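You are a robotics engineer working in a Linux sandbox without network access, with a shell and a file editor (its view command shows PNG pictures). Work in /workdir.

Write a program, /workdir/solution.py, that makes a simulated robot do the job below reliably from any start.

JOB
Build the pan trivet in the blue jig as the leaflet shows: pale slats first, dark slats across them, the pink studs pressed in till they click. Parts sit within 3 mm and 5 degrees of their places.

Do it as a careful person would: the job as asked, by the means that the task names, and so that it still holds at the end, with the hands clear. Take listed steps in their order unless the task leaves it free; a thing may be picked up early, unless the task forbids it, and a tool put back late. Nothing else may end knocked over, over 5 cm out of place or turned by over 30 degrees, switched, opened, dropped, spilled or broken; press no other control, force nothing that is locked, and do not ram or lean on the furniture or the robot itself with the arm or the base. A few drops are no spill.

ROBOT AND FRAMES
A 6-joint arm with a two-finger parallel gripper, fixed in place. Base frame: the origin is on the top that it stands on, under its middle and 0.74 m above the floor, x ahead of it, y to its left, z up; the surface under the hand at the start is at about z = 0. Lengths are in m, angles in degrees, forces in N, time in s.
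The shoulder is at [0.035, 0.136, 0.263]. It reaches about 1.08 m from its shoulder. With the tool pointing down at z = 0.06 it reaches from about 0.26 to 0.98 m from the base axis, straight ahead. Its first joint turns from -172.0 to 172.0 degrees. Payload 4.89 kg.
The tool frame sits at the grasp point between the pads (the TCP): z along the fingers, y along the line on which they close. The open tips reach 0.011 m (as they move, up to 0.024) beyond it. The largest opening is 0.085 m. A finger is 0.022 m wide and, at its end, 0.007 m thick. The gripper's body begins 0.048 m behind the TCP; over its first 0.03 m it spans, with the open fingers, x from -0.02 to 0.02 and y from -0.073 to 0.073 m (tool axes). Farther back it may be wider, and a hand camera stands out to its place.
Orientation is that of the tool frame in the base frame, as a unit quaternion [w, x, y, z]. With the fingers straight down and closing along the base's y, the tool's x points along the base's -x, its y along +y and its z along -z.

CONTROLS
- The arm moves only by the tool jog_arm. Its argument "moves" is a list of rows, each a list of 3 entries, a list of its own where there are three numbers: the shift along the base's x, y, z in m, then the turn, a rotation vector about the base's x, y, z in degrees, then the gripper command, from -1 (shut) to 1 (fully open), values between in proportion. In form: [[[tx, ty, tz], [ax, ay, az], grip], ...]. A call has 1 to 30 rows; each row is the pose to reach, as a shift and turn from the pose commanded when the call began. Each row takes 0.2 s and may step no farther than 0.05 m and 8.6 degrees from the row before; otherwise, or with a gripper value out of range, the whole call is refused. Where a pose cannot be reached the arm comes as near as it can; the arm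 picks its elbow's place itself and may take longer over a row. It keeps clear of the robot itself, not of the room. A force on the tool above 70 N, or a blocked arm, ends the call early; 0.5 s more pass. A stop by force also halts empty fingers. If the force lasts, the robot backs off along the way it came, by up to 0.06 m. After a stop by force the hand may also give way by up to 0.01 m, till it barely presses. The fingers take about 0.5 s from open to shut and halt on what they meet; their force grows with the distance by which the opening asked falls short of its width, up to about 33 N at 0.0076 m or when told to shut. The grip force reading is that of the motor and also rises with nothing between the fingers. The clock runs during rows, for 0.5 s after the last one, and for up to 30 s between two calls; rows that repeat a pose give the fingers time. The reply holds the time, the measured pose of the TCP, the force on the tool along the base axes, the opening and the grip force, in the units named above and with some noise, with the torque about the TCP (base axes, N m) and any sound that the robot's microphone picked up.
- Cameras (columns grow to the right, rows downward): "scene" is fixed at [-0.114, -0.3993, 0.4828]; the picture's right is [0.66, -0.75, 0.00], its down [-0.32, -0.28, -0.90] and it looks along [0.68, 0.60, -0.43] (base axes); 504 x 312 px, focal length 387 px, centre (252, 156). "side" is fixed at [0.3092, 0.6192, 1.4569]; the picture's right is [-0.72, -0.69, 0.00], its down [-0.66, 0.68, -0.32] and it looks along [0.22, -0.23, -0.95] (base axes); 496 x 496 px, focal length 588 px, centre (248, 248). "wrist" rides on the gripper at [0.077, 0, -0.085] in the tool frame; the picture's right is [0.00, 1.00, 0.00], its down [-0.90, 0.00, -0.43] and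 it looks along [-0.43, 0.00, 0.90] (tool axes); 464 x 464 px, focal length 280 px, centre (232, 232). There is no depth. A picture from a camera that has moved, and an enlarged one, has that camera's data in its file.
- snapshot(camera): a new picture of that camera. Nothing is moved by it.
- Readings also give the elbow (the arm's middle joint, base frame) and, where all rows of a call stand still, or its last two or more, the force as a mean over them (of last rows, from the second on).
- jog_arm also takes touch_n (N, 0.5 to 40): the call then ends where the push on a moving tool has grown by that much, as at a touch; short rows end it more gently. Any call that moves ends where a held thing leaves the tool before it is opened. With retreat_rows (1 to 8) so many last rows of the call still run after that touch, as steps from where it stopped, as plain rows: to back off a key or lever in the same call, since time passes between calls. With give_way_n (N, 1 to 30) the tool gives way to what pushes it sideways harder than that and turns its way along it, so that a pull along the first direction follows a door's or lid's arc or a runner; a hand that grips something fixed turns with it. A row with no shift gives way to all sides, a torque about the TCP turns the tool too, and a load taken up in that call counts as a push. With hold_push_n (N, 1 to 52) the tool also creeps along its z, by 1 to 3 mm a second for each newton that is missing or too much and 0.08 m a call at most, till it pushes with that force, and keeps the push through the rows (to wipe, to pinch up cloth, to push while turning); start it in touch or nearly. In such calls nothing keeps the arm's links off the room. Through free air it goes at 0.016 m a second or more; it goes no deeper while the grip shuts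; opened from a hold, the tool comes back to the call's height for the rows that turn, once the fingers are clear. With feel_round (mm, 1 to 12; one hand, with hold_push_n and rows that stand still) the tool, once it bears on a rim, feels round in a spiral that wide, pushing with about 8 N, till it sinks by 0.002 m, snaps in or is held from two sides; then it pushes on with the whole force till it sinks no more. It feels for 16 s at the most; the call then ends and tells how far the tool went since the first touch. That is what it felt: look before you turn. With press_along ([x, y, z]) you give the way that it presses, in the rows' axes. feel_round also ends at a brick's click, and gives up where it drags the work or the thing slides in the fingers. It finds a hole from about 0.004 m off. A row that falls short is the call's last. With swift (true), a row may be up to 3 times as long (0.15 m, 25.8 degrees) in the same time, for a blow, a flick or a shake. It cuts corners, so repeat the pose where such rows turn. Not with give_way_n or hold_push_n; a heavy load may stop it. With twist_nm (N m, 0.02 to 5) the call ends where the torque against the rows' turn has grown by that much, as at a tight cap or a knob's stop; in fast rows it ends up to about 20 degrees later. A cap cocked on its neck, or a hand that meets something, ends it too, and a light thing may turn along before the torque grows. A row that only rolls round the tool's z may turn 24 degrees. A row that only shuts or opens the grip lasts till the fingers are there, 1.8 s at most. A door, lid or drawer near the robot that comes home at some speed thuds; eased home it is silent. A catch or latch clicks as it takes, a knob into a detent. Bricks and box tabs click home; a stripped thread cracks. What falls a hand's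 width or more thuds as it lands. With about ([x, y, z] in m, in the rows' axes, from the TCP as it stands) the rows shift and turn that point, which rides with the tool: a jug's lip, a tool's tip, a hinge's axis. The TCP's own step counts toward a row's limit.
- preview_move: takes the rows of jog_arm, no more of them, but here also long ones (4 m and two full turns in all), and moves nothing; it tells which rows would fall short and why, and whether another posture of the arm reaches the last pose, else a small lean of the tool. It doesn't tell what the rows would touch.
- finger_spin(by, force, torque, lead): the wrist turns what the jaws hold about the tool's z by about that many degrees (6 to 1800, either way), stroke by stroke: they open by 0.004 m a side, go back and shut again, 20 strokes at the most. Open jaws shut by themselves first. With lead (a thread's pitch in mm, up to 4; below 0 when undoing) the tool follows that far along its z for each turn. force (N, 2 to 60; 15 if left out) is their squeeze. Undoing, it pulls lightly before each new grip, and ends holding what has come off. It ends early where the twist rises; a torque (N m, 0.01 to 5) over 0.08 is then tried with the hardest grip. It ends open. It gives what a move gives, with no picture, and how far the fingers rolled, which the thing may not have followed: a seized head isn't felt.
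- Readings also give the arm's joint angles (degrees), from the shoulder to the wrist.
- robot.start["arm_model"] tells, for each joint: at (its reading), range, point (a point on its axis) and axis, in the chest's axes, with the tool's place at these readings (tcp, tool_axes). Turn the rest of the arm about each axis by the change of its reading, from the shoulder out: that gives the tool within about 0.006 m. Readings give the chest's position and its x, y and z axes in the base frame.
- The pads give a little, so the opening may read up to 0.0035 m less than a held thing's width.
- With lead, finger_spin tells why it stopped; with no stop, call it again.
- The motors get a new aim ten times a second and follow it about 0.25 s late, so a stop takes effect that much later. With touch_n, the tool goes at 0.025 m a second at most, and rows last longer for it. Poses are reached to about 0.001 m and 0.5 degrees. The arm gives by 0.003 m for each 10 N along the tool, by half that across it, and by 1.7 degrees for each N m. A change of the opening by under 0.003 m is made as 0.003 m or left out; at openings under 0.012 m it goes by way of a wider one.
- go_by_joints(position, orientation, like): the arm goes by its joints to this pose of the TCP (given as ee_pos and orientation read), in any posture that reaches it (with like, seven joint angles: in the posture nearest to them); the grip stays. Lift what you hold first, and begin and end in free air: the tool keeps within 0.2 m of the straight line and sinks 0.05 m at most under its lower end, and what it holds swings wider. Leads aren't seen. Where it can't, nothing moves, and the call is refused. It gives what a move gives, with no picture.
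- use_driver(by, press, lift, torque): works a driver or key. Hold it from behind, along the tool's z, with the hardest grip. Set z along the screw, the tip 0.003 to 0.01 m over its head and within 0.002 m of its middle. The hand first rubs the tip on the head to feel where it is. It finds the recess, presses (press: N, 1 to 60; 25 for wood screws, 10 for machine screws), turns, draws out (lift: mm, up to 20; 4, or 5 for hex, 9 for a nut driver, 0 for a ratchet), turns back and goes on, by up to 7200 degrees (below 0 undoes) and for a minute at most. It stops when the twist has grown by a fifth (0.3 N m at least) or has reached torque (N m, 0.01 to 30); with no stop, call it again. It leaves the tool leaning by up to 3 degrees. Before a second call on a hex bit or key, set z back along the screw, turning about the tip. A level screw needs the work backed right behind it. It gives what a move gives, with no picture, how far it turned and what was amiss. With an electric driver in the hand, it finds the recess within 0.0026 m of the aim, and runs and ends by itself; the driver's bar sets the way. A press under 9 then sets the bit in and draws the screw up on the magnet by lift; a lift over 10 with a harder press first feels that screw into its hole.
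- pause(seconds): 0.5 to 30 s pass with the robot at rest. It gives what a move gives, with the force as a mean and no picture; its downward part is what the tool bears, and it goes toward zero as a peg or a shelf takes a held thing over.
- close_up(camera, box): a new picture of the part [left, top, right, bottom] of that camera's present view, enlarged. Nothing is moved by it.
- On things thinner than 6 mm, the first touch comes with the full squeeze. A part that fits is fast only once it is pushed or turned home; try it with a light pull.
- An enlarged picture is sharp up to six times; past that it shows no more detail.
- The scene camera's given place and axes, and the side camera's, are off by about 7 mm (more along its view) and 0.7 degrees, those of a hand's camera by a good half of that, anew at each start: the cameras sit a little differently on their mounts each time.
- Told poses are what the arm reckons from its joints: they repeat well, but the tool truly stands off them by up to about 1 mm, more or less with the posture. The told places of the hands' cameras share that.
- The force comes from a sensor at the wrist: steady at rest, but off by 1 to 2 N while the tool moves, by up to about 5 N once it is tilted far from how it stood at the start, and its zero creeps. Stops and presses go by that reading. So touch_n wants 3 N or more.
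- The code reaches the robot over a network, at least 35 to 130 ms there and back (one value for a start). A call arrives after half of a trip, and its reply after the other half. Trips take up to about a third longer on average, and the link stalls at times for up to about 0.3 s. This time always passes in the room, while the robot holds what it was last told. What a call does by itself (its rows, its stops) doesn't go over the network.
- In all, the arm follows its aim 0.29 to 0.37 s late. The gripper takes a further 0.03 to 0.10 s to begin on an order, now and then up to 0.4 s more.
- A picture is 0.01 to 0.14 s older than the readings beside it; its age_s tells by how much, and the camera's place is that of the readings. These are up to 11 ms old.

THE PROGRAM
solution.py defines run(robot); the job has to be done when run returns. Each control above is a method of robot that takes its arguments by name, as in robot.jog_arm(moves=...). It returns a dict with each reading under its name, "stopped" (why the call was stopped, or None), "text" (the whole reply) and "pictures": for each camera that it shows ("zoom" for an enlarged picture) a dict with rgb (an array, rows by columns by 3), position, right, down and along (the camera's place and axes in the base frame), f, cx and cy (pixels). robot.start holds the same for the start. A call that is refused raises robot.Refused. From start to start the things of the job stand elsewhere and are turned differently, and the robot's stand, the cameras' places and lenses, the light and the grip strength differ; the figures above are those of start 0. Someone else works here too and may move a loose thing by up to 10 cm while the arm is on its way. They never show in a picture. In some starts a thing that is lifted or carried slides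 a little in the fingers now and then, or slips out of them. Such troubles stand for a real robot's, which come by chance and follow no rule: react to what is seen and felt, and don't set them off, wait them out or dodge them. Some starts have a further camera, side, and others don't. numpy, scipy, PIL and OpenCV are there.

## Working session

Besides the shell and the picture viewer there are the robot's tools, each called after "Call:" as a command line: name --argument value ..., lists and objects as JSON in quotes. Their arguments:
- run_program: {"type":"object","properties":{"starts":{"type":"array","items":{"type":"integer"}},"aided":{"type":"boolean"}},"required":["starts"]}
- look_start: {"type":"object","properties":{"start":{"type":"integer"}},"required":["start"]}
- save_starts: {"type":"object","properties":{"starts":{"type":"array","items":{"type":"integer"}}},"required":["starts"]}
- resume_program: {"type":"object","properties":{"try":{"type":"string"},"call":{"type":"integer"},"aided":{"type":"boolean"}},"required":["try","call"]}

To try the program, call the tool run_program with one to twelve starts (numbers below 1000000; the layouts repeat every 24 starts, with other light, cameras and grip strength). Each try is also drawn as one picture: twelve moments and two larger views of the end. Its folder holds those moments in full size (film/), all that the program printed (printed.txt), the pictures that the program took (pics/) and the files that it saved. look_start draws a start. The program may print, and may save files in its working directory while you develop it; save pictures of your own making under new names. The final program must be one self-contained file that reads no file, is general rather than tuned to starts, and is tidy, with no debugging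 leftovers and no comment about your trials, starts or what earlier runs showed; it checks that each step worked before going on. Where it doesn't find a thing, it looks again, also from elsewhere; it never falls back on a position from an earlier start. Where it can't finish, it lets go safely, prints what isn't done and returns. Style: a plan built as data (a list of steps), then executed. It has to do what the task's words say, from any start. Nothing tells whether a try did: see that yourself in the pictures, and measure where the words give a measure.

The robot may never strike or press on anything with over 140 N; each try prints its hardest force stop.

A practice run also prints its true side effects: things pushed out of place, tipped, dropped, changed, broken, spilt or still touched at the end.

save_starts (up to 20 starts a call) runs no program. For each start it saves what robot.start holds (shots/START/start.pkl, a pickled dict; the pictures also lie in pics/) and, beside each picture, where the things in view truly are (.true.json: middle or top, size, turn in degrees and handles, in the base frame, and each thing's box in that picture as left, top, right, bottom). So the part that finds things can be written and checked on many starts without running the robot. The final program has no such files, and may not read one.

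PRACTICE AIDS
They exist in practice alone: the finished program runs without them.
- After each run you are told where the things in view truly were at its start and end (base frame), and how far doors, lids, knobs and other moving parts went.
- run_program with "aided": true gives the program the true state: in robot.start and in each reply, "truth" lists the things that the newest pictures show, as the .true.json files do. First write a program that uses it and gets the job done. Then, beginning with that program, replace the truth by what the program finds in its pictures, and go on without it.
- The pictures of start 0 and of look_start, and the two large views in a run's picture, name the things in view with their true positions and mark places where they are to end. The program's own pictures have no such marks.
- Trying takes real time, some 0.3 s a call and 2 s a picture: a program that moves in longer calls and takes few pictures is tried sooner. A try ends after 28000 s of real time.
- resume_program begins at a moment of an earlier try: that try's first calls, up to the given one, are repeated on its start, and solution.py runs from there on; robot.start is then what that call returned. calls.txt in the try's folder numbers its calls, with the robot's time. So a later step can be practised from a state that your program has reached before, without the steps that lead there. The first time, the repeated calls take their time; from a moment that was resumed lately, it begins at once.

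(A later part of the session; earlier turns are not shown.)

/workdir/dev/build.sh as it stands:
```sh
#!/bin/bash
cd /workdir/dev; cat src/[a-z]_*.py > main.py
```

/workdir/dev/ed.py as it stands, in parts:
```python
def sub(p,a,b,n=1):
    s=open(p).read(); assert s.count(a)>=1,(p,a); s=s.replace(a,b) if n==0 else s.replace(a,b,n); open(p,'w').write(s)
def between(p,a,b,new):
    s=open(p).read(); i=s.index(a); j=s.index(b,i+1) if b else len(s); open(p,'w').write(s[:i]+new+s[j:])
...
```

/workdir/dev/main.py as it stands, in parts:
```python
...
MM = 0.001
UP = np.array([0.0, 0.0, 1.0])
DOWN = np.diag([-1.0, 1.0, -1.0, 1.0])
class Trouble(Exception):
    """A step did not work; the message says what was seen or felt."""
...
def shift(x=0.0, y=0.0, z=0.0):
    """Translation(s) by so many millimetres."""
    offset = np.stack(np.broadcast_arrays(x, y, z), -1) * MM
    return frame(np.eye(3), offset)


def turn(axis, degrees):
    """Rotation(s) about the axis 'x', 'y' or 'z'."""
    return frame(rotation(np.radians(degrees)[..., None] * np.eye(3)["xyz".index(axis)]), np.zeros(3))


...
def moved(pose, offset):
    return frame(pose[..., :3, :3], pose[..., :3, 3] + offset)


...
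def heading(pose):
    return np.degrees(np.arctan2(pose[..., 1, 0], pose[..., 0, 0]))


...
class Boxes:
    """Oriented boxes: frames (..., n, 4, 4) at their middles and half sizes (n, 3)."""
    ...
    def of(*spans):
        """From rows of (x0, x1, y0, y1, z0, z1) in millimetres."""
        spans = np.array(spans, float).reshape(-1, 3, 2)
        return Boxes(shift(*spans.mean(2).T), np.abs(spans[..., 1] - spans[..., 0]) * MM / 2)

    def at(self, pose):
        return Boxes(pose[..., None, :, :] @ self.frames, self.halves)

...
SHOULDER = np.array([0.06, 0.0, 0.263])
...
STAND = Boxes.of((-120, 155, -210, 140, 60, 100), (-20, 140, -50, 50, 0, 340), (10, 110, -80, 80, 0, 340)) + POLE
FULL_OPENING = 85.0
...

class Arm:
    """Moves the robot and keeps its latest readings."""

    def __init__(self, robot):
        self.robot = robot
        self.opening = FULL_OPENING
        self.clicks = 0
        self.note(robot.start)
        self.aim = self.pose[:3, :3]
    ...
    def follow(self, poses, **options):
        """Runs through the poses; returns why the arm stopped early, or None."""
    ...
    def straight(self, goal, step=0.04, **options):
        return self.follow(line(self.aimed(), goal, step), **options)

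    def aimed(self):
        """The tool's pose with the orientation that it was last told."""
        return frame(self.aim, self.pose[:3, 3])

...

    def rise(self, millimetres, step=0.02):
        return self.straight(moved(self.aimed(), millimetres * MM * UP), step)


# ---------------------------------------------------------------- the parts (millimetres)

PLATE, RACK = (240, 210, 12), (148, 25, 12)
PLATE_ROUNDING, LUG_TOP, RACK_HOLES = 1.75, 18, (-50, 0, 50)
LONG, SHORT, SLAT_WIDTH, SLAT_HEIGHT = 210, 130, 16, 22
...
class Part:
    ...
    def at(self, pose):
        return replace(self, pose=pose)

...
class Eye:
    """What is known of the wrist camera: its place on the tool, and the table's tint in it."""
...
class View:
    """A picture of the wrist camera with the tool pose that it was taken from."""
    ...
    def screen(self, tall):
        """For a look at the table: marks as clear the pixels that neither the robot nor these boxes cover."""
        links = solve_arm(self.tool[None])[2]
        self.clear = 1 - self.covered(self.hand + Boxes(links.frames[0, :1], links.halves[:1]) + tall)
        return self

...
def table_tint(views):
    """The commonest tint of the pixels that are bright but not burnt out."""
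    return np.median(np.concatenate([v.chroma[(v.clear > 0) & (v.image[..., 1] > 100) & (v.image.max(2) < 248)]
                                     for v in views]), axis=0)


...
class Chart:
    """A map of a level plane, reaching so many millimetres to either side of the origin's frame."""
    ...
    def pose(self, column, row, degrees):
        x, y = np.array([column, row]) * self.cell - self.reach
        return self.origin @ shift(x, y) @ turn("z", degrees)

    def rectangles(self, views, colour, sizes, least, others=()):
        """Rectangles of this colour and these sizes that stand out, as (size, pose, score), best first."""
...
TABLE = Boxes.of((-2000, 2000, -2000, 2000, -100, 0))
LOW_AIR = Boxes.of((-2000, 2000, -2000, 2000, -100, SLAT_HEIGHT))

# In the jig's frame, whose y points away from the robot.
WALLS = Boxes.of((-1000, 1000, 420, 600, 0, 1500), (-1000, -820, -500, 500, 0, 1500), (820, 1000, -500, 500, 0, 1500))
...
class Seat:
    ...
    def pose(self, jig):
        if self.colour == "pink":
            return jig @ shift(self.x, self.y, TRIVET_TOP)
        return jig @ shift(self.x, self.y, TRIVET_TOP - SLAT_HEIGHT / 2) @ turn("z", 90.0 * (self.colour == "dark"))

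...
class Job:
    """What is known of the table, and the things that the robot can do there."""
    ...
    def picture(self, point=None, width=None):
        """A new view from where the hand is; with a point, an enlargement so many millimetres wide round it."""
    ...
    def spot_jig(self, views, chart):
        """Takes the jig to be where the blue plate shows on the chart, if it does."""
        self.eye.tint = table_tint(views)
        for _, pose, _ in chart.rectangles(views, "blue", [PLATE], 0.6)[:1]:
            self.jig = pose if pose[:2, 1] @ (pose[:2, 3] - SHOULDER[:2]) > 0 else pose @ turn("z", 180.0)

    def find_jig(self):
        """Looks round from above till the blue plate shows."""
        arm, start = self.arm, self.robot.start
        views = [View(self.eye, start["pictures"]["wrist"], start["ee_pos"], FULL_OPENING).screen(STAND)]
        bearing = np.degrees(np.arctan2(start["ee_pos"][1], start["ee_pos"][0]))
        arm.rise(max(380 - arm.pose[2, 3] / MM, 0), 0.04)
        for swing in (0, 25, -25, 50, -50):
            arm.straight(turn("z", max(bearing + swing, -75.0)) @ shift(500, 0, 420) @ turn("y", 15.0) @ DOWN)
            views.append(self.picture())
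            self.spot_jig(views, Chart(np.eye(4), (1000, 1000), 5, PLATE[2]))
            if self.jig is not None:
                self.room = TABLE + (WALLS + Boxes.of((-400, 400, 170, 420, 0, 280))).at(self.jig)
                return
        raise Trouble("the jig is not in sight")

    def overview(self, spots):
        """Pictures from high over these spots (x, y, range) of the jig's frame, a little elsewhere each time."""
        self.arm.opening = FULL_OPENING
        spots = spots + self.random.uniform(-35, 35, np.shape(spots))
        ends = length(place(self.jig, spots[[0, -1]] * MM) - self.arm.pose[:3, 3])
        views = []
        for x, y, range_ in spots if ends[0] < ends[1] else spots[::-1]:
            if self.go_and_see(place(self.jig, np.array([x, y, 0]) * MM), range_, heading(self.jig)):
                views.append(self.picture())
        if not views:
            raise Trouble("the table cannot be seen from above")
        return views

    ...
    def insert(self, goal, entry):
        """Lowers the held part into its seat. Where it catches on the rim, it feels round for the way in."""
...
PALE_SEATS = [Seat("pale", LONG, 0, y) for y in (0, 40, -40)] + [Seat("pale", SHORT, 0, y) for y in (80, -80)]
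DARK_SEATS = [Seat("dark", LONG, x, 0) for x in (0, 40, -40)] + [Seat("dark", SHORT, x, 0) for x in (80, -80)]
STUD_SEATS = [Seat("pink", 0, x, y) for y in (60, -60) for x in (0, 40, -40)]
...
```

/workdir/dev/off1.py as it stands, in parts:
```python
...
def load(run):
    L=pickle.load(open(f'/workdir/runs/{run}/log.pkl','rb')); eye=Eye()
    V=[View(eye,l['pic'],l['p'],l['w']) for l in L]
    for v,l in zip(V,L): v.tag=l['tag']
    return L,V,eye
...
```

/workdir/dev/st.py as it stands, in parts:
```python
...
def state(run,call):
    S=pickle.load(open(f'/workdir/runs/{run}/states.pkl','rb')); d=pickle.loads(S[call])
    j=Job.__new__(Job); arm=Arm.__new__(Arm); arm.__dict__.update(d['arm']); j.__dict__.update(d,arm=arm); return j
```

Call:
save_starts --starts '[1020,1021,1022,1023,1024,1025,1026,1027,1028,1029,1030,1031,1032,1033,1034,1035,1036,1037,1038,1039]'

```text
shots/1020: start.pkl, pics/000_scene.true.json, pics/000_wrist.true.json, pics/000_side.true.json
shots/1021: start.pkl, pics/000_scene.true.json, pics/000_wrist.true.json, pics/000_side.true.json
shots/1022: start.pkl, pics/000_scene.true.json, pics/000_wrist.true.json, pics/000_side.true.json
shots/1023: start.pkl, pics/000_scene.true.json, pics/000_wrist.true.json, pics/000_side.true.json
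shots/1024: start.pkl, pics/000_scene.true.json, pics/000_wrist.true.json, pics/000_side.true.json
shots/1025: start.pkl, pics/000_scene.true.json, pics/000_wrist.true.json, pics/000_side.true.json
shots/1026: start.pkl, pics/000_scene.true.json, pics/000_wrist.true.json, pics/000_side.true.json
shots/1027: start.pkl, pics/000_scene.true.json, pics/000_wrist.true.json, pics/000_side.true.json
shots/1028: start.pkl, pics/000_scene.true.json, pics/000_wrist.true.json, pics/000_side.true.json
shots/1029: start.pkl, pics/000_scene.true.json, pics/000_wrist.true.json, pics/000_side.true.json
shots/1030: start.pkl, pics/000_scene.true.json, pics/000_wrist.true.json, pics/000_side.true.json
shots/1031: start.pkl, pics/000_scene.true.json, pics/000_wrist.true.json, pics/000_side.true.json
shots/1032: start.pkl, pics/000_scene.true.json, pics/000_wrist.true.json, pics/000_side.true.json
shots/1033: start.pkl, pics/000_scene.true.json, pics/000_wrist.true.json, pics/000_side.true.json
shots/1034: start.pkl, pics/000_scene.true.json, pics/000_wrist.true.json, pics/000_side.true.json
shots/1035: start.pkl, pics/000_scene.true.json, pics/000_wrist.true.json, pics/000_side.true.json
shots/1036: start.pkl, pics/000_scene.true.json, pics/000_wrist.true.json, pics/000_side.true.json
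shots/1037: start.pkl, pics/000_scene.true.json, pics/000_wrist.true.json, pics/000_side.true.json
shots/1038: start.pkl, pics/000_scene.true.json, pics/000_wrist.true.json, pics/000_side.true.json
shots/1039: start.pkl, pics/000_scene.true.json, pics/000_wrist.true.json, pics/000_side.true.json
```

Call:
save_starts --starts '[1040,1041,1042,1043,1044,1045,1046,1047,1048,1049,1050,1051,1052,1053,1054,1055,1056,1057,1058,1059]'

```text
shots/1040: start.pkl, pics/000_scene.true.json, pics/000_wrist.true.json, pics/000_side.true.json
shots/1041: start.pkl, pics/000_scene.true.json, pics/000_wrist.true.json, pics/000_side.true.json
shots/1042: start.pkl, pics/000_scene.true.json, pics/000_wrist.true.json, pics/000_side.true.json
shots/1043: start.pkl, pics/000_scene.true.json, pics/000_wrist.true.json, pics/000_side.true.json
shots/1044: start.pkl, pics/000_scene.true.json, pics/000_wrist.true.json, pics/000_side.true.json
shots/1045: start.pkl, pics/000_scene.true.json, pics/000_wrist.true.json, pics/000_side.true.json
shots/1046: start.pkl, pics/000_scene.true.json, pics/000_wrist.true.json, pics/000_side.true.json
shots/1047: start.pkl, pics/000_scene.true.json, pics/000_wrist.true.json, pics/000_side.true.json
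shots/1048: start.pkl, pics/000_scene.true.json, pics/000_wrist.true.json, pics/000_side.true.json
shots/1049: start.pkl, pics/000_scene.true.json, pics/000_wrist.true.json, pics/000_side.true.json
shots/1050: start.pkl, pics/000_scene.true.json, pics/000_wrist.true.json, pics/000_side.true.json
shots/1051: start.pkl, pics/000_scene.true.json, pics/000_wrist.true.json, pics/000_side.true.json
shots/1052: start.pkl, pics/000_scene.true.json, pics/000_wrist.true.json, pics/000_side.true.json
shots/1053: start.pkl, pics/000_scene.true.json, pics/000_wrist.true.json, pics/000_side.true.json
shots/1054: start.pkl, pics/000_scene.true.json, pics/000_wrist.true.json, pics/000_side.true.json
shots/1055: start.pkl, pics/000_scene.true.json, pics/000_wrist.true.json, pics/000_side.true.json
shots/1056: start.pkl, pics/000_scene.true.json, pics/000_wrist.true.json, pics/000_side.true.json
shots/1057: start.pkl, pics/000_scene.true.json, pics/000_wrist.true.json, pics/000_side.true.json
shots/1058: start.pkl, pics/000_scene.true.json, pics/000_wrist.true.json, pics/000_side.true.json
shots/1059: start.pkl, pics/000_scene.true.json, pics/000_wrist.true.json, pics/000_side.true.json
```

```bash
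cd /workdir; python3 - <<'E'
import pickle,glob,json,numpy as np,sys
sys.path.insert(0,'dev')
import main as M
np.set_printoptions(precision=0,suppress=True,linewidth=200)
by={}
for d in glob.glob('shots/*'):
    s=pickle.load(open(d+'/start.pkl','rb')); n=int(d.split('/')[1])
    by.setdefault(n%24,[]).append((n,np.array(s['ee_pos'])*1000,s['joint angles'][0],'side' in s['pictures'],s['pictures']['wrist']['f'],s['pictures']['wrist']['rgb'].shape[0]))
for k in sorted(by):
    print(k,' '.join('%d:(%.0f,%.0f,%.0f)q%.0f%s'%(n,*p,q,'' if sd else 'N') for n,p,q,sd,f,h in sorted(by[k],key=lambda t:t[0]) if n>=1000 or n<24))
print(sorted(set((round(x[4]),x[5]) for v in by.values() for x in v)))
E
grep -n "^PLATE\|^RACK" dev/src/*.py
```

```text
0 0:(498,218,338)q10 1008:(492,50,330)q-11 1032:(539,41,296)q-11 1056:(552,224,282)q10
1 1:(481,-322,274)q-52 1009:(538,-281,299)q-44 1033:(634,-76,305)q-21 1057:(199,-426,336)q-89
2 2:(467,-157,309)q-39 1010:(299,-498,344)q-78 1034:(319,-326,297)q-70 1058:(530,217,240)q10
3 3:(579,37,258)q-11 1011:(483,58,347)q-10 1035:(586,-89,303)q-24 1059:(525,162,305)q3
4 4:(621,-158,303)q-29 1012:(288,-539,245)q-80 1036:(252,-543,305)q-84
5 5:(200,-582,300)q-89 1013:(222,-381,321)q-86 1037:(250,-561,242)q-84
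6 6:(-31,-559,341)q-113 1014:(-131,-765,249)q-114 1038:(447,-148,272)q-40
7 7:(421,-389,312)q-62 1015:(421,-487,251)q-66 1039:(579,-29,239)q-18
8 8:(300,-537,245)q-79 1016:(-140,-763,295)q-114 1040:(482,-394,322)q-56
9 9:(569,-89,277)q-25 1017:(359,316,342)q29 1041:(538,-88,243)q-26
10 10:(507,218,342)q10 1018:(512,211,349)q10 1042:(345,304,247)q28
11 11:(454,-271,306)q-51 1019:(421,-371,257)q-61 1043:(40,-512,262)q-107
12 12:(243,-437,280)q-84 1020:(472,-47,341)q-25 1044:(218,-485,330)q-87
13 13:(597,-239,246)q-37 1021:(512,158,288)q3 1045:(313,-347,321)q-72
14 14:(346,-524,327)q-74 1022:(223,-397,263)q-86 1046:(535,-170,255)q-35
15 15:(635,123,336)q-1 1023:(455,-437,294)q-61 1047:(554,-269,280)q-42
16 16:(271,-400,267)q-79 1000:(603,-148,322)q-29 1024:(470,87,320)q-7 1048:(474,-348,312)q-54
17 17:(406,-389,297)q-63 1001:(361,-421,329)q-70 1025:(355,-372,324)q-68 1049:(375,-296,322)q-61
18 18:(380,-243,299)q-57 1002:(255,-424,245)q-82 1026:(438,129,262)q-1 1050:(444,-45,334)q-27
19 19:(371,-118,335)q-44 1003:(375,99,219)q-7 1027:(291,-554,306)q-80 1051:(373,-114,294)q-44
20 20:(386,-237,267)q-55 1004:(608,76,248)q-6 1028:(319,-492,289)q-76 1052:(192,-532,331)q-90
21 21:(453,-202,267)q-45 1005:(375,-101,339)q-42 1029:(376,99,274)q-7 1053:(470,-59,293)q-27
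22 22:(508,24,293)q-14 1006:(529,-114,284)q-30 1030:(197,-384,336)q-90 1054:(358,-422,316)q-70
23 23:(498,-385,270)q-55 1007:(300,-411,244)q-76 1031:(397,-485,295)q-68 1055:(494,23,310)q-15
[(280, 464)]
dev/src/c_parts.py:5:PLATE, RACK = (240, 210, 12), (148, 25, 12)
dev/src/c_parts.py:6:PLATE_ROUNDING, LUG_TOP, RACK_HOLES = 1.75, 18, (-50, 0, 50)
```

```bash
cd /workdir; cat > dev/spot.py <<'E'
import pickle,glob,sys,numpy as np
sys.path.insert(0,'/workdir/dev')
import main as M
from main import *
np.set_printoptions(precision=0,suppress=True,linewidth=200)
for r in sorted(sum([glob.glob('/workdir/runs/%s_start*'%a) for a in sys.argv[1:]],[])):
    try: L=pickle.load(open(r+'/log.pkl','rb')); S=pickle.load(open(r+'/state.pkl','rb'))
    except Exception as e: continue
    if S['jig'] is None: continue
    eye=Eye(); views=[View(eye,l['pic'],l['p'],l['w']).screen(STAND) for l in L if 'find_jig' in l['tag']]
    o=r.split('/')[-1]+' jig %s %.0f'%(S['jig'][:2,3]*1000,heading(S['jig']))
    for n in range(1,len(views)+1):
        eye.tint=table_tint(views[:n])
        f=Chart(np.eye(4),(1000,1000),5,12).rectangles(views[:n],'blue',[PLATE],0.4)
        o+=' | %d:'%n+''.join(' %.2f %s %.0f'%(s,(p-S['jig'])[:2,3]*1000,(heading(p)-heading(S['jig'])+90)%180-90) for _,p,s in f[:2])
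    print(o,flush=True); del L
E
python3 dev/spot.py 030 031
```

```text
030_start27 jig [ 590. -258.] -45 | 1: | 2: 0.63 [-0. -2.] 0
030_start28 jig [ 285. -400.] -90 | 1: 0.82 [0. 0.] -0 | 2: 0.94 [0. 0.] -0
030_start31 jig [ 590. -187.] -45 | 1: 0.86 [-15.   2.] -0 | 2: 0.91 [-10.   2.] -0
030_start37 jig [ 555. -294.] -45 | 1: 0.49 [-5. -6.] 0 | 2: 0.94 [-5. -6.] 0
030_start38 jig [ 285. -500.] -90 | 1: 0.99 [5. 0.] 0 | 2: 0.98 [ 5. -5.] 0
030_start42 jig [ 590. -187.] -45 | 1: 0.97 [-0. -3.] -0 | 2: 0.97 [-0. -3.] -0
030_start45 jig [ 626. -223.] -45 | 1: 0.66 [-6. -7.] 0 | 2: 0.89 [-11.  -7.] 0
030_start47 jig [ 555. -294.] -45 | 1: 0.92 [ 0. -1.] -0 | 2: 0.97 [ 0. -1.] -0
031_start24 jig [626. 223.] -135 | 1: | 2: 0.61 [ 4. -3.] 0
031_start25 jig [ 555. -223.] -45 | 1: | 2: 0.88 [5. 3.] 0
031_start26 jig [ 591. -188.] -45 | 1: 0.82 [-1. -2.] -0 | 2: 0.83 [-1. -2.] -0
031_start29 jig [ 285. -500.] -90 | 1: 0.87 [-0.  0.] -0 | 2: 0.93 [-0. -5.] -0
031_start30 jig [ 285. -500.] -90 | 1: 0.84 [10.  0.] 0 | 2: 0.95 [5. 0.] 0
031_start31 jig [ 590. -187.] -45 | 1: 0.86 [-15.   2.] -0 | 2: 0.91 [-10.   2.] -0
031_start33 jig [555. 152.] -135 | 1: | 2: | 3: 0.90 [-0. -7.] 0
031_start43 jig [ 626. -223.] -45 | 1: 0.59 [-6.  3.] 0 | 2: 0.90 [-6.  3.] 0
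031_start46 jig [ 590. -187.] -45 | 1: | 2: 0.78 [-5.  7.] -0
```

```bash
cd /workdir/dev; python3 - <<'E'
from ed import *
sub(B,'''    def rise(self, millimetres, step=0.02):
        return self.straight(moved(self.aimed(), millimetres * MM * UP), step)''','''    def rise(self, millimetres, step=0.02):
        return self.straight(moved(self.aimed(), millimetres * MM * UP), step)

    def swing(self, degrees):
        """Turns the whole arm about its first joint."""
        steps = np.linspace(0, degrees, int(abs(degrees) / 2.5) + 2)[1:]
        return self.follow(moved(turn("z", steps) @ moved(self.aimed(), -SHOULDER), SHOULDER))''')
sub(B,'''class Arm:''','''def bearing(pose):
    """The direction in which a pose lies, seen from the shoulder (degrees)."""
    x, y = (pose[:3, 3] - SHOULDER)[:2]
    return np.degrees(np.arctan2(y, x))


class Arm:''')
between(F,'    def find_jig(self):','    def overview(','''    def find_jig(self):
        """Looks round from above till the blue plate shows, then faces it for a full view.

        Before it rises, the arm swings away from the pole of the fixed cameras."""
        arm, start, chart = self.arm, self.robot.start, Chart(np.eye(4), (1000, 1000), 5, PLATE[2])
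        views = [View(self.eye, start["pictures"]["wrist"], start["ee_pos"], FULL_OPENING).screen(STAND)]
        arm.swing(max(SEARCH_BEARINGS[0] - bearing(arm.pose), 0))
        arm.rise(max(380 - arm.pose[2, 3] / MM, 0), 0.04)
        outlook = shift(self.random.uniform(440, 480), 0, 420) @ turn("y", 15.0) @ DOWN
        arm.straight(moved(turn("z", bearing(arm.pose)) @ outlook, SHOULDER * [1, 1, 0]))
        for direction in sorted(SEARCH_BEARINGS, key=lambda direction: abs(direction - bearing(arm.pose))):
            arm.swing(direction - bearing(arm.pose))
            views.append(self.picture())
            self.spot_jig(views, chart)
            if self.jig is not None:
                arm.swing(max(bearing(self.jig), SEARCH_BEARINGS[0]) - bearing(arm.pose))
                self.spot_jig(views + [self.picture()], chart)
                self.room = TABLE + (WALLS + Boxes.of((-400, 400, 170, 420, 0, 280))).at(self.jig)
                return
        raise Trouble("the jig is not in sight")

''')
sub(F,'''LOW_AIR = Boxes.of((-2000, 2000, -2000, 2000, -100, SLAT_HEIGHT))
''','''LOW_AIR = Boxes.of((-2000, 2000, -2000, 2000, -100, SLAT_HEIGHT))
SEARCH_BEARINGS = range(-75, 76, 25)
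''')
E
grep -n "def moved" -A6 src/a_geom.py; grep -n "def turn" -A8 src/a_geom.py; cat ed.py; ./build.sh; grep -n "bearing" main.py; sed -n '/def find_jig/,/def overview/p' main.py
```

```text
60:def moved(pose, offset):
61-    return frame(pose[..., :3, :3], pose[..., :3, 3] + offset)
62-
63-
64-def place(pose, points):
65-    return points @ pose[:3, :3].T + pose[:3, 3]
66-
35:def turn(axis, degrees):
36-    """Rotation(s) about the axis 'x', 'y' or 'z'."""
37-    return frame(rotation(np.radians(degrees)[..., None] * np.eye(3)["xyz".index(axis)]), np.zeros(3))
38-
39-
40-def rotation(vector):
41-    vector = np.asarray(vector, float)
42-    return Rotation.from_rotvec(vector.reshape(-1, 3)).as_matrix().reshape(vector.shape + (3,))
43-
def sub(p,a,b,n=1):
    s=open(p).read(); assert s.count(a)>=1,(p,a); s=s.replace(a,b) if n==0 else s.replace(a,b,n); open(p,'w').write(s)
def between(p,a,b,new):
    s=open(p).read(); i=s.index(a); j=s.index(b,i+1) if b else len(s); open(p,'w').write(s[:i]+new+s[j:])
A,B,C,D,GR,F,G=['/workdir/dev/src/'+n for n in('a_geom.py','b_arm.py','c_parts.py','d_vision.py','e_grasp.py','f_job.py','g_plan.py')]
289:def bearing(pose):
1216:        arm.swing(max(SEARCH_BEARINGS[0] - bearing(arm.pose), 0))
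1219:        arm.straight(moved(turn("z", bearing(arm.pose)) @ outlook, SHOULDER * [1, 1, 0]))
1220:        for direction in sorted(SEARCH_BEARINGS, key=lambda direction: abs(direction - bearing(arm.pose))):
1221:            arm.swing(direction - bearing(arm.pose))
1225:                arm.swing(max(bearing(self.jig), SEARCH_BEARINGS[0]) - bearing(arm.pose))
    def find_jig(self):
        """Looks round from above till the blue plate shows, then faces it for a full view.

        Before it rises, the arm swings away from the pole of the fixed cameras."""
        arm, start, chart = self.arm, self.robot.start, Chart(np.eye(4), (1000, 1000), 5, PLATE[2])
        views = [View(self.eye, start["pictures"]["wrist"], start["ee_pos"], FULL_OPENING).screen(STAND)]
        arm.swing(max(SEARCH_BEARINGS[0] - bearing(arm.pose), 0))
        arm.rise(max(380 - arm.pose[2, 3] / MM, 0), 0.04)
        outlook = shift(self.random.uniform(440, 480), 0, 420) @ turn("y", 15.0) @ DOWN
        arm.straight(moved(turn("z", bearing(arm.pose)) @ outlook, SHOULDER * [1, 1, 0]))
        for direction in sorted(SEARCH_BEARINGS, key=lambda direction: abs(direction - bearing(arm.pose))):
            arm.swing(direction - bearing(arm.pose))
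            views.append(self.picture())
            self.spot_jig(views, chart)
            if self.jig is not None:
                arm.swing(max(bearing(self.jig), SEARCH_BEARINGS[0]) - bearing(arm.pose))
                self.spot_jig(views + [self.picture()], chart)
                self.room = TABLE + (WALLS + Boxes.of((-400, 400, 170, 420, 0, 280))).at(self.jig)
                return
        raise Trouble("the jig is not in sight")

    def overview(self, spots):
```

```bash
cd /workdir; cat > solution.py <<'E'
import sys; sys.path.insert(0,'/workdir/dev')
from main import *
def run(robot):
    job=Job(robot, PALE_SEATS + DARK_SEATS + STUD_SEATS)
    f=Arm.follow
    def f2(s,p,**k):
        r=f(s,p,**k); print(np.round(s.pose[:3,3]*1000), s.reply['joint angles'], r, 'short' in s.reply['text']); return r
    Arm.follow=f2
    job.find_jig(); print(job.jig[:2,3],heading(job.jig))
E
```

```text
(no output)
```

Call:
run_program --starts '[125,101,1042,1003]'

```text
start 125: the program ran to its end; ended at 14 s after 7 calls; force stops 0; side effects: none; picture: runs/037_start125/film.png
truly, at the start (base frame, m): long pale slat middle [0.304, -0.327, 0.011], turned 9.0 degrees; short pale slat middle [0.31, -0.267, 0.011], turned 12.0 degrees; long pale slat middle [0.391, -0.214, 0.011], turned 2.0 degrees; long pale slat middle [0.335, -0.175, 0.011], turned 0.0 degrees; short pale slat middle [0.37, -0.107, 0.011], turned -36.0 degrees; short dark slat middle [0.247, -0.664, 0.011], turned -9.0 degrees; long dark slat middle [0.343, -0.72, 0.011], turned -7.0 degrees; long dark slat middle [0.341, -0.776, 0.011], turned 6.0 degrees; short dark slat middle [0.185, -0.86, 0.011], turned 30.0 degrees; long dark slat middle [0.399, -0.889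, 0.011], turned 12.0 degrees; silicone stud middle [0.223, -0.106, 0.008], turned 175.0 degrees; silicone stud middle [0.185, -0.24, 0.013], turned -90.0 degrees; silicone stud middle [0.164, -0.558, 0.008], turned 123.0 degrees; silicone stud middle [0.087, -0.566, 0.008], turned 155.0 degrees; silicone stud middle [0.185, -0.76, 0.013], turned -90.0 degrees; silicone stud middle [0.214, -0.803, 0.008], turned -60.0 degrees
truly, at the end (base frame, m): long pale slat middle [0.304, -0.327, 0.011], turned 9.0 degrees; short pale slat middle [0.31, -0.267, 0.011], turned 12.0 degrees; long pale slat middle [0.391, -0.214, 0.011], turned 2.0 degrees; long pale slat middle [0.335, -0.175, 0.011], turned 0.0 degrees; short pale slat middle [0.37, -0.107, 0.011], turned -36.0 degrees; short dark slat middle [0.247, -0.664, 0.011], turned -9.0 degrees; long dark slat middle [0.343, -0.72, 0.011], turned -7.0 degrees; long dark slat middle [0.341, -0.776, 0.011], turned 6.0 degrees; short dark slat middle [0.185, -0.86, 0.011], turned 30.0 degrees; long dark slat middle [0.399, -0.889, 0.011], turned 12.0 degrees; silicone stud middle [0.223, -0.106, 0.008], turned 175.0 degrees; silicone stud middle [0.185, -0.24, 0.013], turned -90.0 degrees; silicone stud middle [0.164, -0.558, 0.008], turned 123.0 degrees; silicone stud middle [0.087, -0.566, 0.008], turned 155.0 degrees; silicone stud middle [0.185, -0.76, 0.013], turned -90.0 degrees; silicone stud middle [0.214, -0.803, 0.008], turned -60.0 degrees
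[ 266. -768.  220.] [-84.6, 45.8, 0.0, 58.5, 104.2, 90.1, -119.8] None False
[ 266. -768.  380.] [-84.7, 44.0, 0.0, 38.1, 82.3, 90.1, -119.8] None False
[ 180. -449.  419.] [-89.8, 3.0, 0.0, 88.4, 76.7, 93.6, -14.2] None False
[ 180. -449.  419.] [-89.8, 3.0, 0.0, 88.4, 76.7, 93.6, -14.3] None False
[ 254. -422.  419.] [-79.9, 3.0, 0.0, 88.4, 76.7, 93.9, -14.1] None False
[ 0.29 -0.5 ] -90.00000000000003

start 101: the program ran to its end; ended at 12 s after 7 calls; force stops 0; side effects: none; picture: runs/037_start101/film.png
truly, at the start (base frame, m): long pale slat middle [0.304, -0.327, 0.011], turned 9.0 degrees; short pale slat middle [0.31, -0.267, 0.011], turned 12.0 degrees; long pale slat middle [0.391, -0.214, 0.011], turned 2.0 degrees; long pale slat middle [0.335, -0.175, 0.011], turned 0.0 degrees; short pale slat middle [0.37, -0.107, 0.011], turned -36.0 degrees; short dark slat middle [0.247, -0.664, 0.011], turned -9.0 degrees; long dark slat middle [0.343, -0.72, 0.011], turned -7.0 degrees; long dark slat middle [0.341, -0.776, 0.011], turned 6.0 degrees; short dark slat middle [0.185, -0.86, 0.011], turned 30.0 degrees; long dark slat middle [0.399, -0.889, 0.011], turned 12.0 degrees; silicone stud middle [0.223, -0.106, 0.008], turned 175.0 degrees; silicone stud middle [0.185, -0.24, 0.013], turned -90.0 degrees; silicone stud middle [0.164, -0.558, 0.008], turned 123.0 degrees; silicone stud middle [0.087, -0.566, 0.008], turned 155.0 degrees; silicone stud middle [0.185, -0.76, 0.013], turned -90.0 degrees; silicone stud middle [0.214, -0.803, 0.008], turned -60.0 degrees
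truly, at the end (base frame, m): long pale slat middle [0.304, -0.327, 0.011], turned 9.0 degrees; short pale slat middle [0.31, -0.267, 0.011], turned 12.0 degrees; long pale slat middle [0.391, -0.214, 0.011], turned 2.0 degrees; long pale slat middle [0.335, -0.175, 0.011], turned 0.0 degrees; short pale slat middle [0.37, -0.107, 0.011], turned -36.0 degrees; short dark slat middle [0.247, -0.664, 0.011], turned -9.0 degrees; long dark slat middle [0.343, -0.72, 0.011], turned -7.0 degrees; long dark slat middle [0.341, -0.776, 0.011], turned 6.0 degrees; short dark slat middle [0.185, -0.86, 0.011], turned 30.0 degrees; long dark slat middle [0.399, -0.889, 0.011], turned 12.0 degrees; silicone stud middle [0.223, -0.106, 0.008], turned 175.0 degrees; silicone stud middle [0.185, -0.24, 0.013], turned -90.0 degrees; silicone stud middle [0.164, -0.558, 0.008], turned 123.0 degrees; silicone stud middle [0.087, -0.566, 0.008], turned 155.0 degrees; silicone stud middle [0.185, -0.76, 0.013], turned -90.0 degrees; silicone stud middle [0.214, -0.803, 0.008], turned -60.0 degrees
[ 264. -760.  337.] [-84.8, 41.8, 0.0, 48.3, 90.2, 90.2, -113.0] None False
[ 264. -760.  380.] [-84.7, 42.3, 0.0, 41.1, 83.5, 90.2, -113.5] None False
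[ 180. -450.  421.] [-89.7, 3.0, 0.0, 88.2, 76.7, 93.8, -14.4] None False
[ 180. -450.  420.] [-89.7, 3.0, 0.0, 88.1, 76.6, 93.8, -14.5] None False
[ 250. -426.  420.] [-80.7, 2.9, 0.0, 88.4, 76.9, 93.8, -14.5] None False
[ 0.28  -0.495] -90.00000000000003

start 1042: the program ran to its end; ended at 11 s after 7 calls; force stops 0; side effects: none; picture: runs/037_start1042/film.png
truly, at the start (base frame, m): long pale slat middle [0.726, 0.22, 0.011], turned -52.0 degrees; short pale slat middle [0.728, 0.288, 0.011], turned -46.0 degrees; long pale slat middle [0.79, 0.3, 0.011], turned -48.0 degrees; long pale slat middle [0.87, 0.286, 0.011], turned -49.0 degrees; short pale slat middle [0.853, 0.439, 0.011], turned -27.0 degrees; short dark slat middle [0.514, -0.05, 0.011], turned -49.0 degrees; long dark slat middle [0.416, -0.049, 0.011], turned -44.0 degrees; long dark slat middle [0.396, -0.078, 0.011], turned -45.0 degrees; short dark slat middle [0.349, -0.124, 0.011], turned -19.0 degrees; long dark slat middle [0.321, -0.191, 0.011], turned 134.0 degrees; silicone stud middle [0.773, 0.513, 0.008], turned -71.0 degrees; silicone stud middle [0.532, 0.403, 0.008], turned -78.0 degrees; silicone stud middle [0.607, 0.288, 0.008], turned 15.0 degrees; silicone stud middle [0.576, 0.005, 0.008], turned 39.0 degrees; silicone stud middle [0.434, 0.036, 0.008], turned -12.0 degrees; silicone stud middle [0.346, -0.287, 0.008], turned -6.0 degrees
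truly, at the end (base frame, m): long pale slat middle [0.726, 0.22, 0.011], turned -52.0 degrees; short pale slat middle [0.728, 0.288, 0.011], turned -46.0 degrees; long pale slat middle [0.79, 0.3, 0.011], turned -48.0 degrees; long pale slat middle [0.87, 0.286, 0.011], turned -49.0 degrees; short pale slat middle [0.853, 0.439, 0.011], turned -27.0 degrees; short dark slat middle [0.514, -0.05, 0.011], turned -49.0 degrees; long dark slat middle [0.416, -0.049, 0.011], turned -44.0 degrees; long dark slat middle [0.396, -0.078, 0.011], turned -45.0 degrees; short dark slat middle [0.349, -0.124, 0.011], turned -19.0 degrees; long dark slat middle [0.321, -0.191, 0.011], turned 134.0 degrees; silicone stud middle [0.773, 0.513, 0.008], turned -71.0 degrees; silicone stud middle [0.532, 0.403, 0.008], turned -78.0 degrees; silicone stud middle [0.607, 0.288, 0.008], turned 15.0 degrees; silicone stud middle [0.576, 0.005, 0.008], turned 39.0 degrees; silicone stud middle [0.434, 0.036, 0.008], turned -12.0 degrees; silicone stud middle [0.346, -0.287, 0.008], turned -6.0 degrees
[345. 304. 247.] [28.0, -6.1, 0.0, 126.1, 120.0, 90.0, 28.0] None False
[345. 303. 380.] [28.0, -12.9, 0.0, 110.9, 98.1, 90.0, 28.0] None False
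[379. 340. 419.] [32.1, 3.3, 0.0, 88.1, 76.5, 93.8, -14.3] None False
[360. 356. 419.] [35.2, 3.2, 0.0, 88.1, 76.5, 93.8, -14.1] None False
[503. 143. 419.] [3.1, 2.8, 0.0, 88.6, 77.1, 93.7, -14.2] None False
[0.555 0.16 ] -135.0

start 1003: the program ran to its end; ended at 15 s after 9 calls; force stops 0; side effects: none; picture: runs/037_start1003/film.png
truly, at the start (base frame, m): long pale slat middle [0.527, -0.076, 0.011], turned 46.0 degrees; short pale slat middle [0.467, -0.06, 0.011], turned 56.0 degrees; long pale slat middle [0.453, 0.013, 0.011], turned 43.0 degrees; long pale slat middle [0.483, 0.121, 0.011], turned 45.0 degrees; short pale slat middle [0.431, 0.146, 0.011], turned 34.0 degrees; short dark slat middle [0.767, -0.326, 0.011], turned -120.0 degrees; long dark slat middle [0.853, -0.332, 0.011], turned 47.0 degrees; long dark slat middle [0.854, -0.381, 0.011], turned 45.0 degrees; short dark slat middle [0.866, -0.443, 0.011], turned 48.0 degrees; long dark slat middle [0.878, -0.566, 0.011], turned 74.0 degrees; silicone stud middle [0.376, 0.191, 0.008], turned 22.0 degrees; silicone stud middle [0.581, 0.034, 0.008], turned -66.0 degrees; silicone stud middle [0.504, -0.299, 0.008], turned 115.0 degrees; silicone stud middle [0.475, -0.321, 0.008], turned -137.0 degrees; silicone stud middle [0.588, -0.459, 0.008], turned -46.0 degrees; silicone stud middle [0.936, -0.428, 0.008], turned -43.0 degrees
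truly, at the end (base frame, m): long pale slat middle [0.527, -0.076, 0.011], turned 46.0 degrees; short pale slat middle [0.467, -0.06, 0.011], turned 56.0 degrees; long pale slat middle [0.453, 0.013, 0.011], turned 43.0 degrees; long pale slat middle [0.483, 0.121, 0.011], turned 45.0 degrees; short pale slat middle [0.431, 0.146, 0.011], turned 34.0 degrees; short dark slat middle [0.767, -0.326, 0.011], turned -120.0 degrees; long dark slat middle [0.853, -0.332, 0.011], turned 47.0 degrees; long dark slat middle [0.854, -0.381, 0.011], turned 45.0 degrees; short dark slat middle [0.866, -0.443, 0.011], turned 48.0 degrees; long dark slat middle [0.878, -0.566, 0.011], turned 74.0 degrees; silicone stud middle [0.376, 0.191, 0.008], turned 22.0 degrees; silicone stud middle [0.581, 0.034, 0.008], turned -66.0 degrees; silicone stud middle [0.504, -0.299, 0.008], turned 115.0 degrees; silicone stud middle [0.475, -0.321, 0.008], turned -137.0 degrees; silicone stud middle [0.588, -0.459, 0.008], turned -46.0 degrees; silicone stud middle [0.936, -0.428, 0.008], turned -43.0 degrees
[375.  99. 219.] [-6.5, -17.9, 0.0, 139.7, 121.8, 90.0, -6.4] None False
[375.  99. 380.] [-6.5, -26.5, 0.0, 119.6, 93.1, 90.0, -6.5] None False
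[505. 141. 420.] [2.8, 3.1, 0.0, 88.1, 76.6, 93.7, -14.0] None False
[482. 196. 420.] [10.3, 3.0, 0.0, 88.3, 76.7, 93.8, -14.1] None False
[525.  -0. 420.] [-14.7, 3.1, 0.0, 88.2, 76.5, 93.8, -14.3] None False
[ 494. -166.  420.] [-35.7, 2.8, 0.0, 88.4, 76.8, 93.6, -14.3] None False
[ 0.62 -0.22] -45.00000000000002
```

```bash
cd /workdir; tail -n 20 runs/034_*/printed.txt
```

```text
tail: cannot open 'runs/034_*/printed.txt' for reading: No such file or directory
```

```bash
cd /workdir; cat > solution.py <<'E'
import sys; sys.path.insert(0,'/workdir/dev')
from hooks import run
E
cat dev/sum.sh
```

```text
#!/bin/bash
# short summary of runs: dev/sum.sh 019
for d in /workdir/runs/$1_*; do echo "== $(basename $d) $(grep -a '^END' $d/trace.txt) feel=$(grep -ac 'sank\|feel' $d/trace.txt)"; cut -c1-170 $d/printed.txt | uniq -c; done
```

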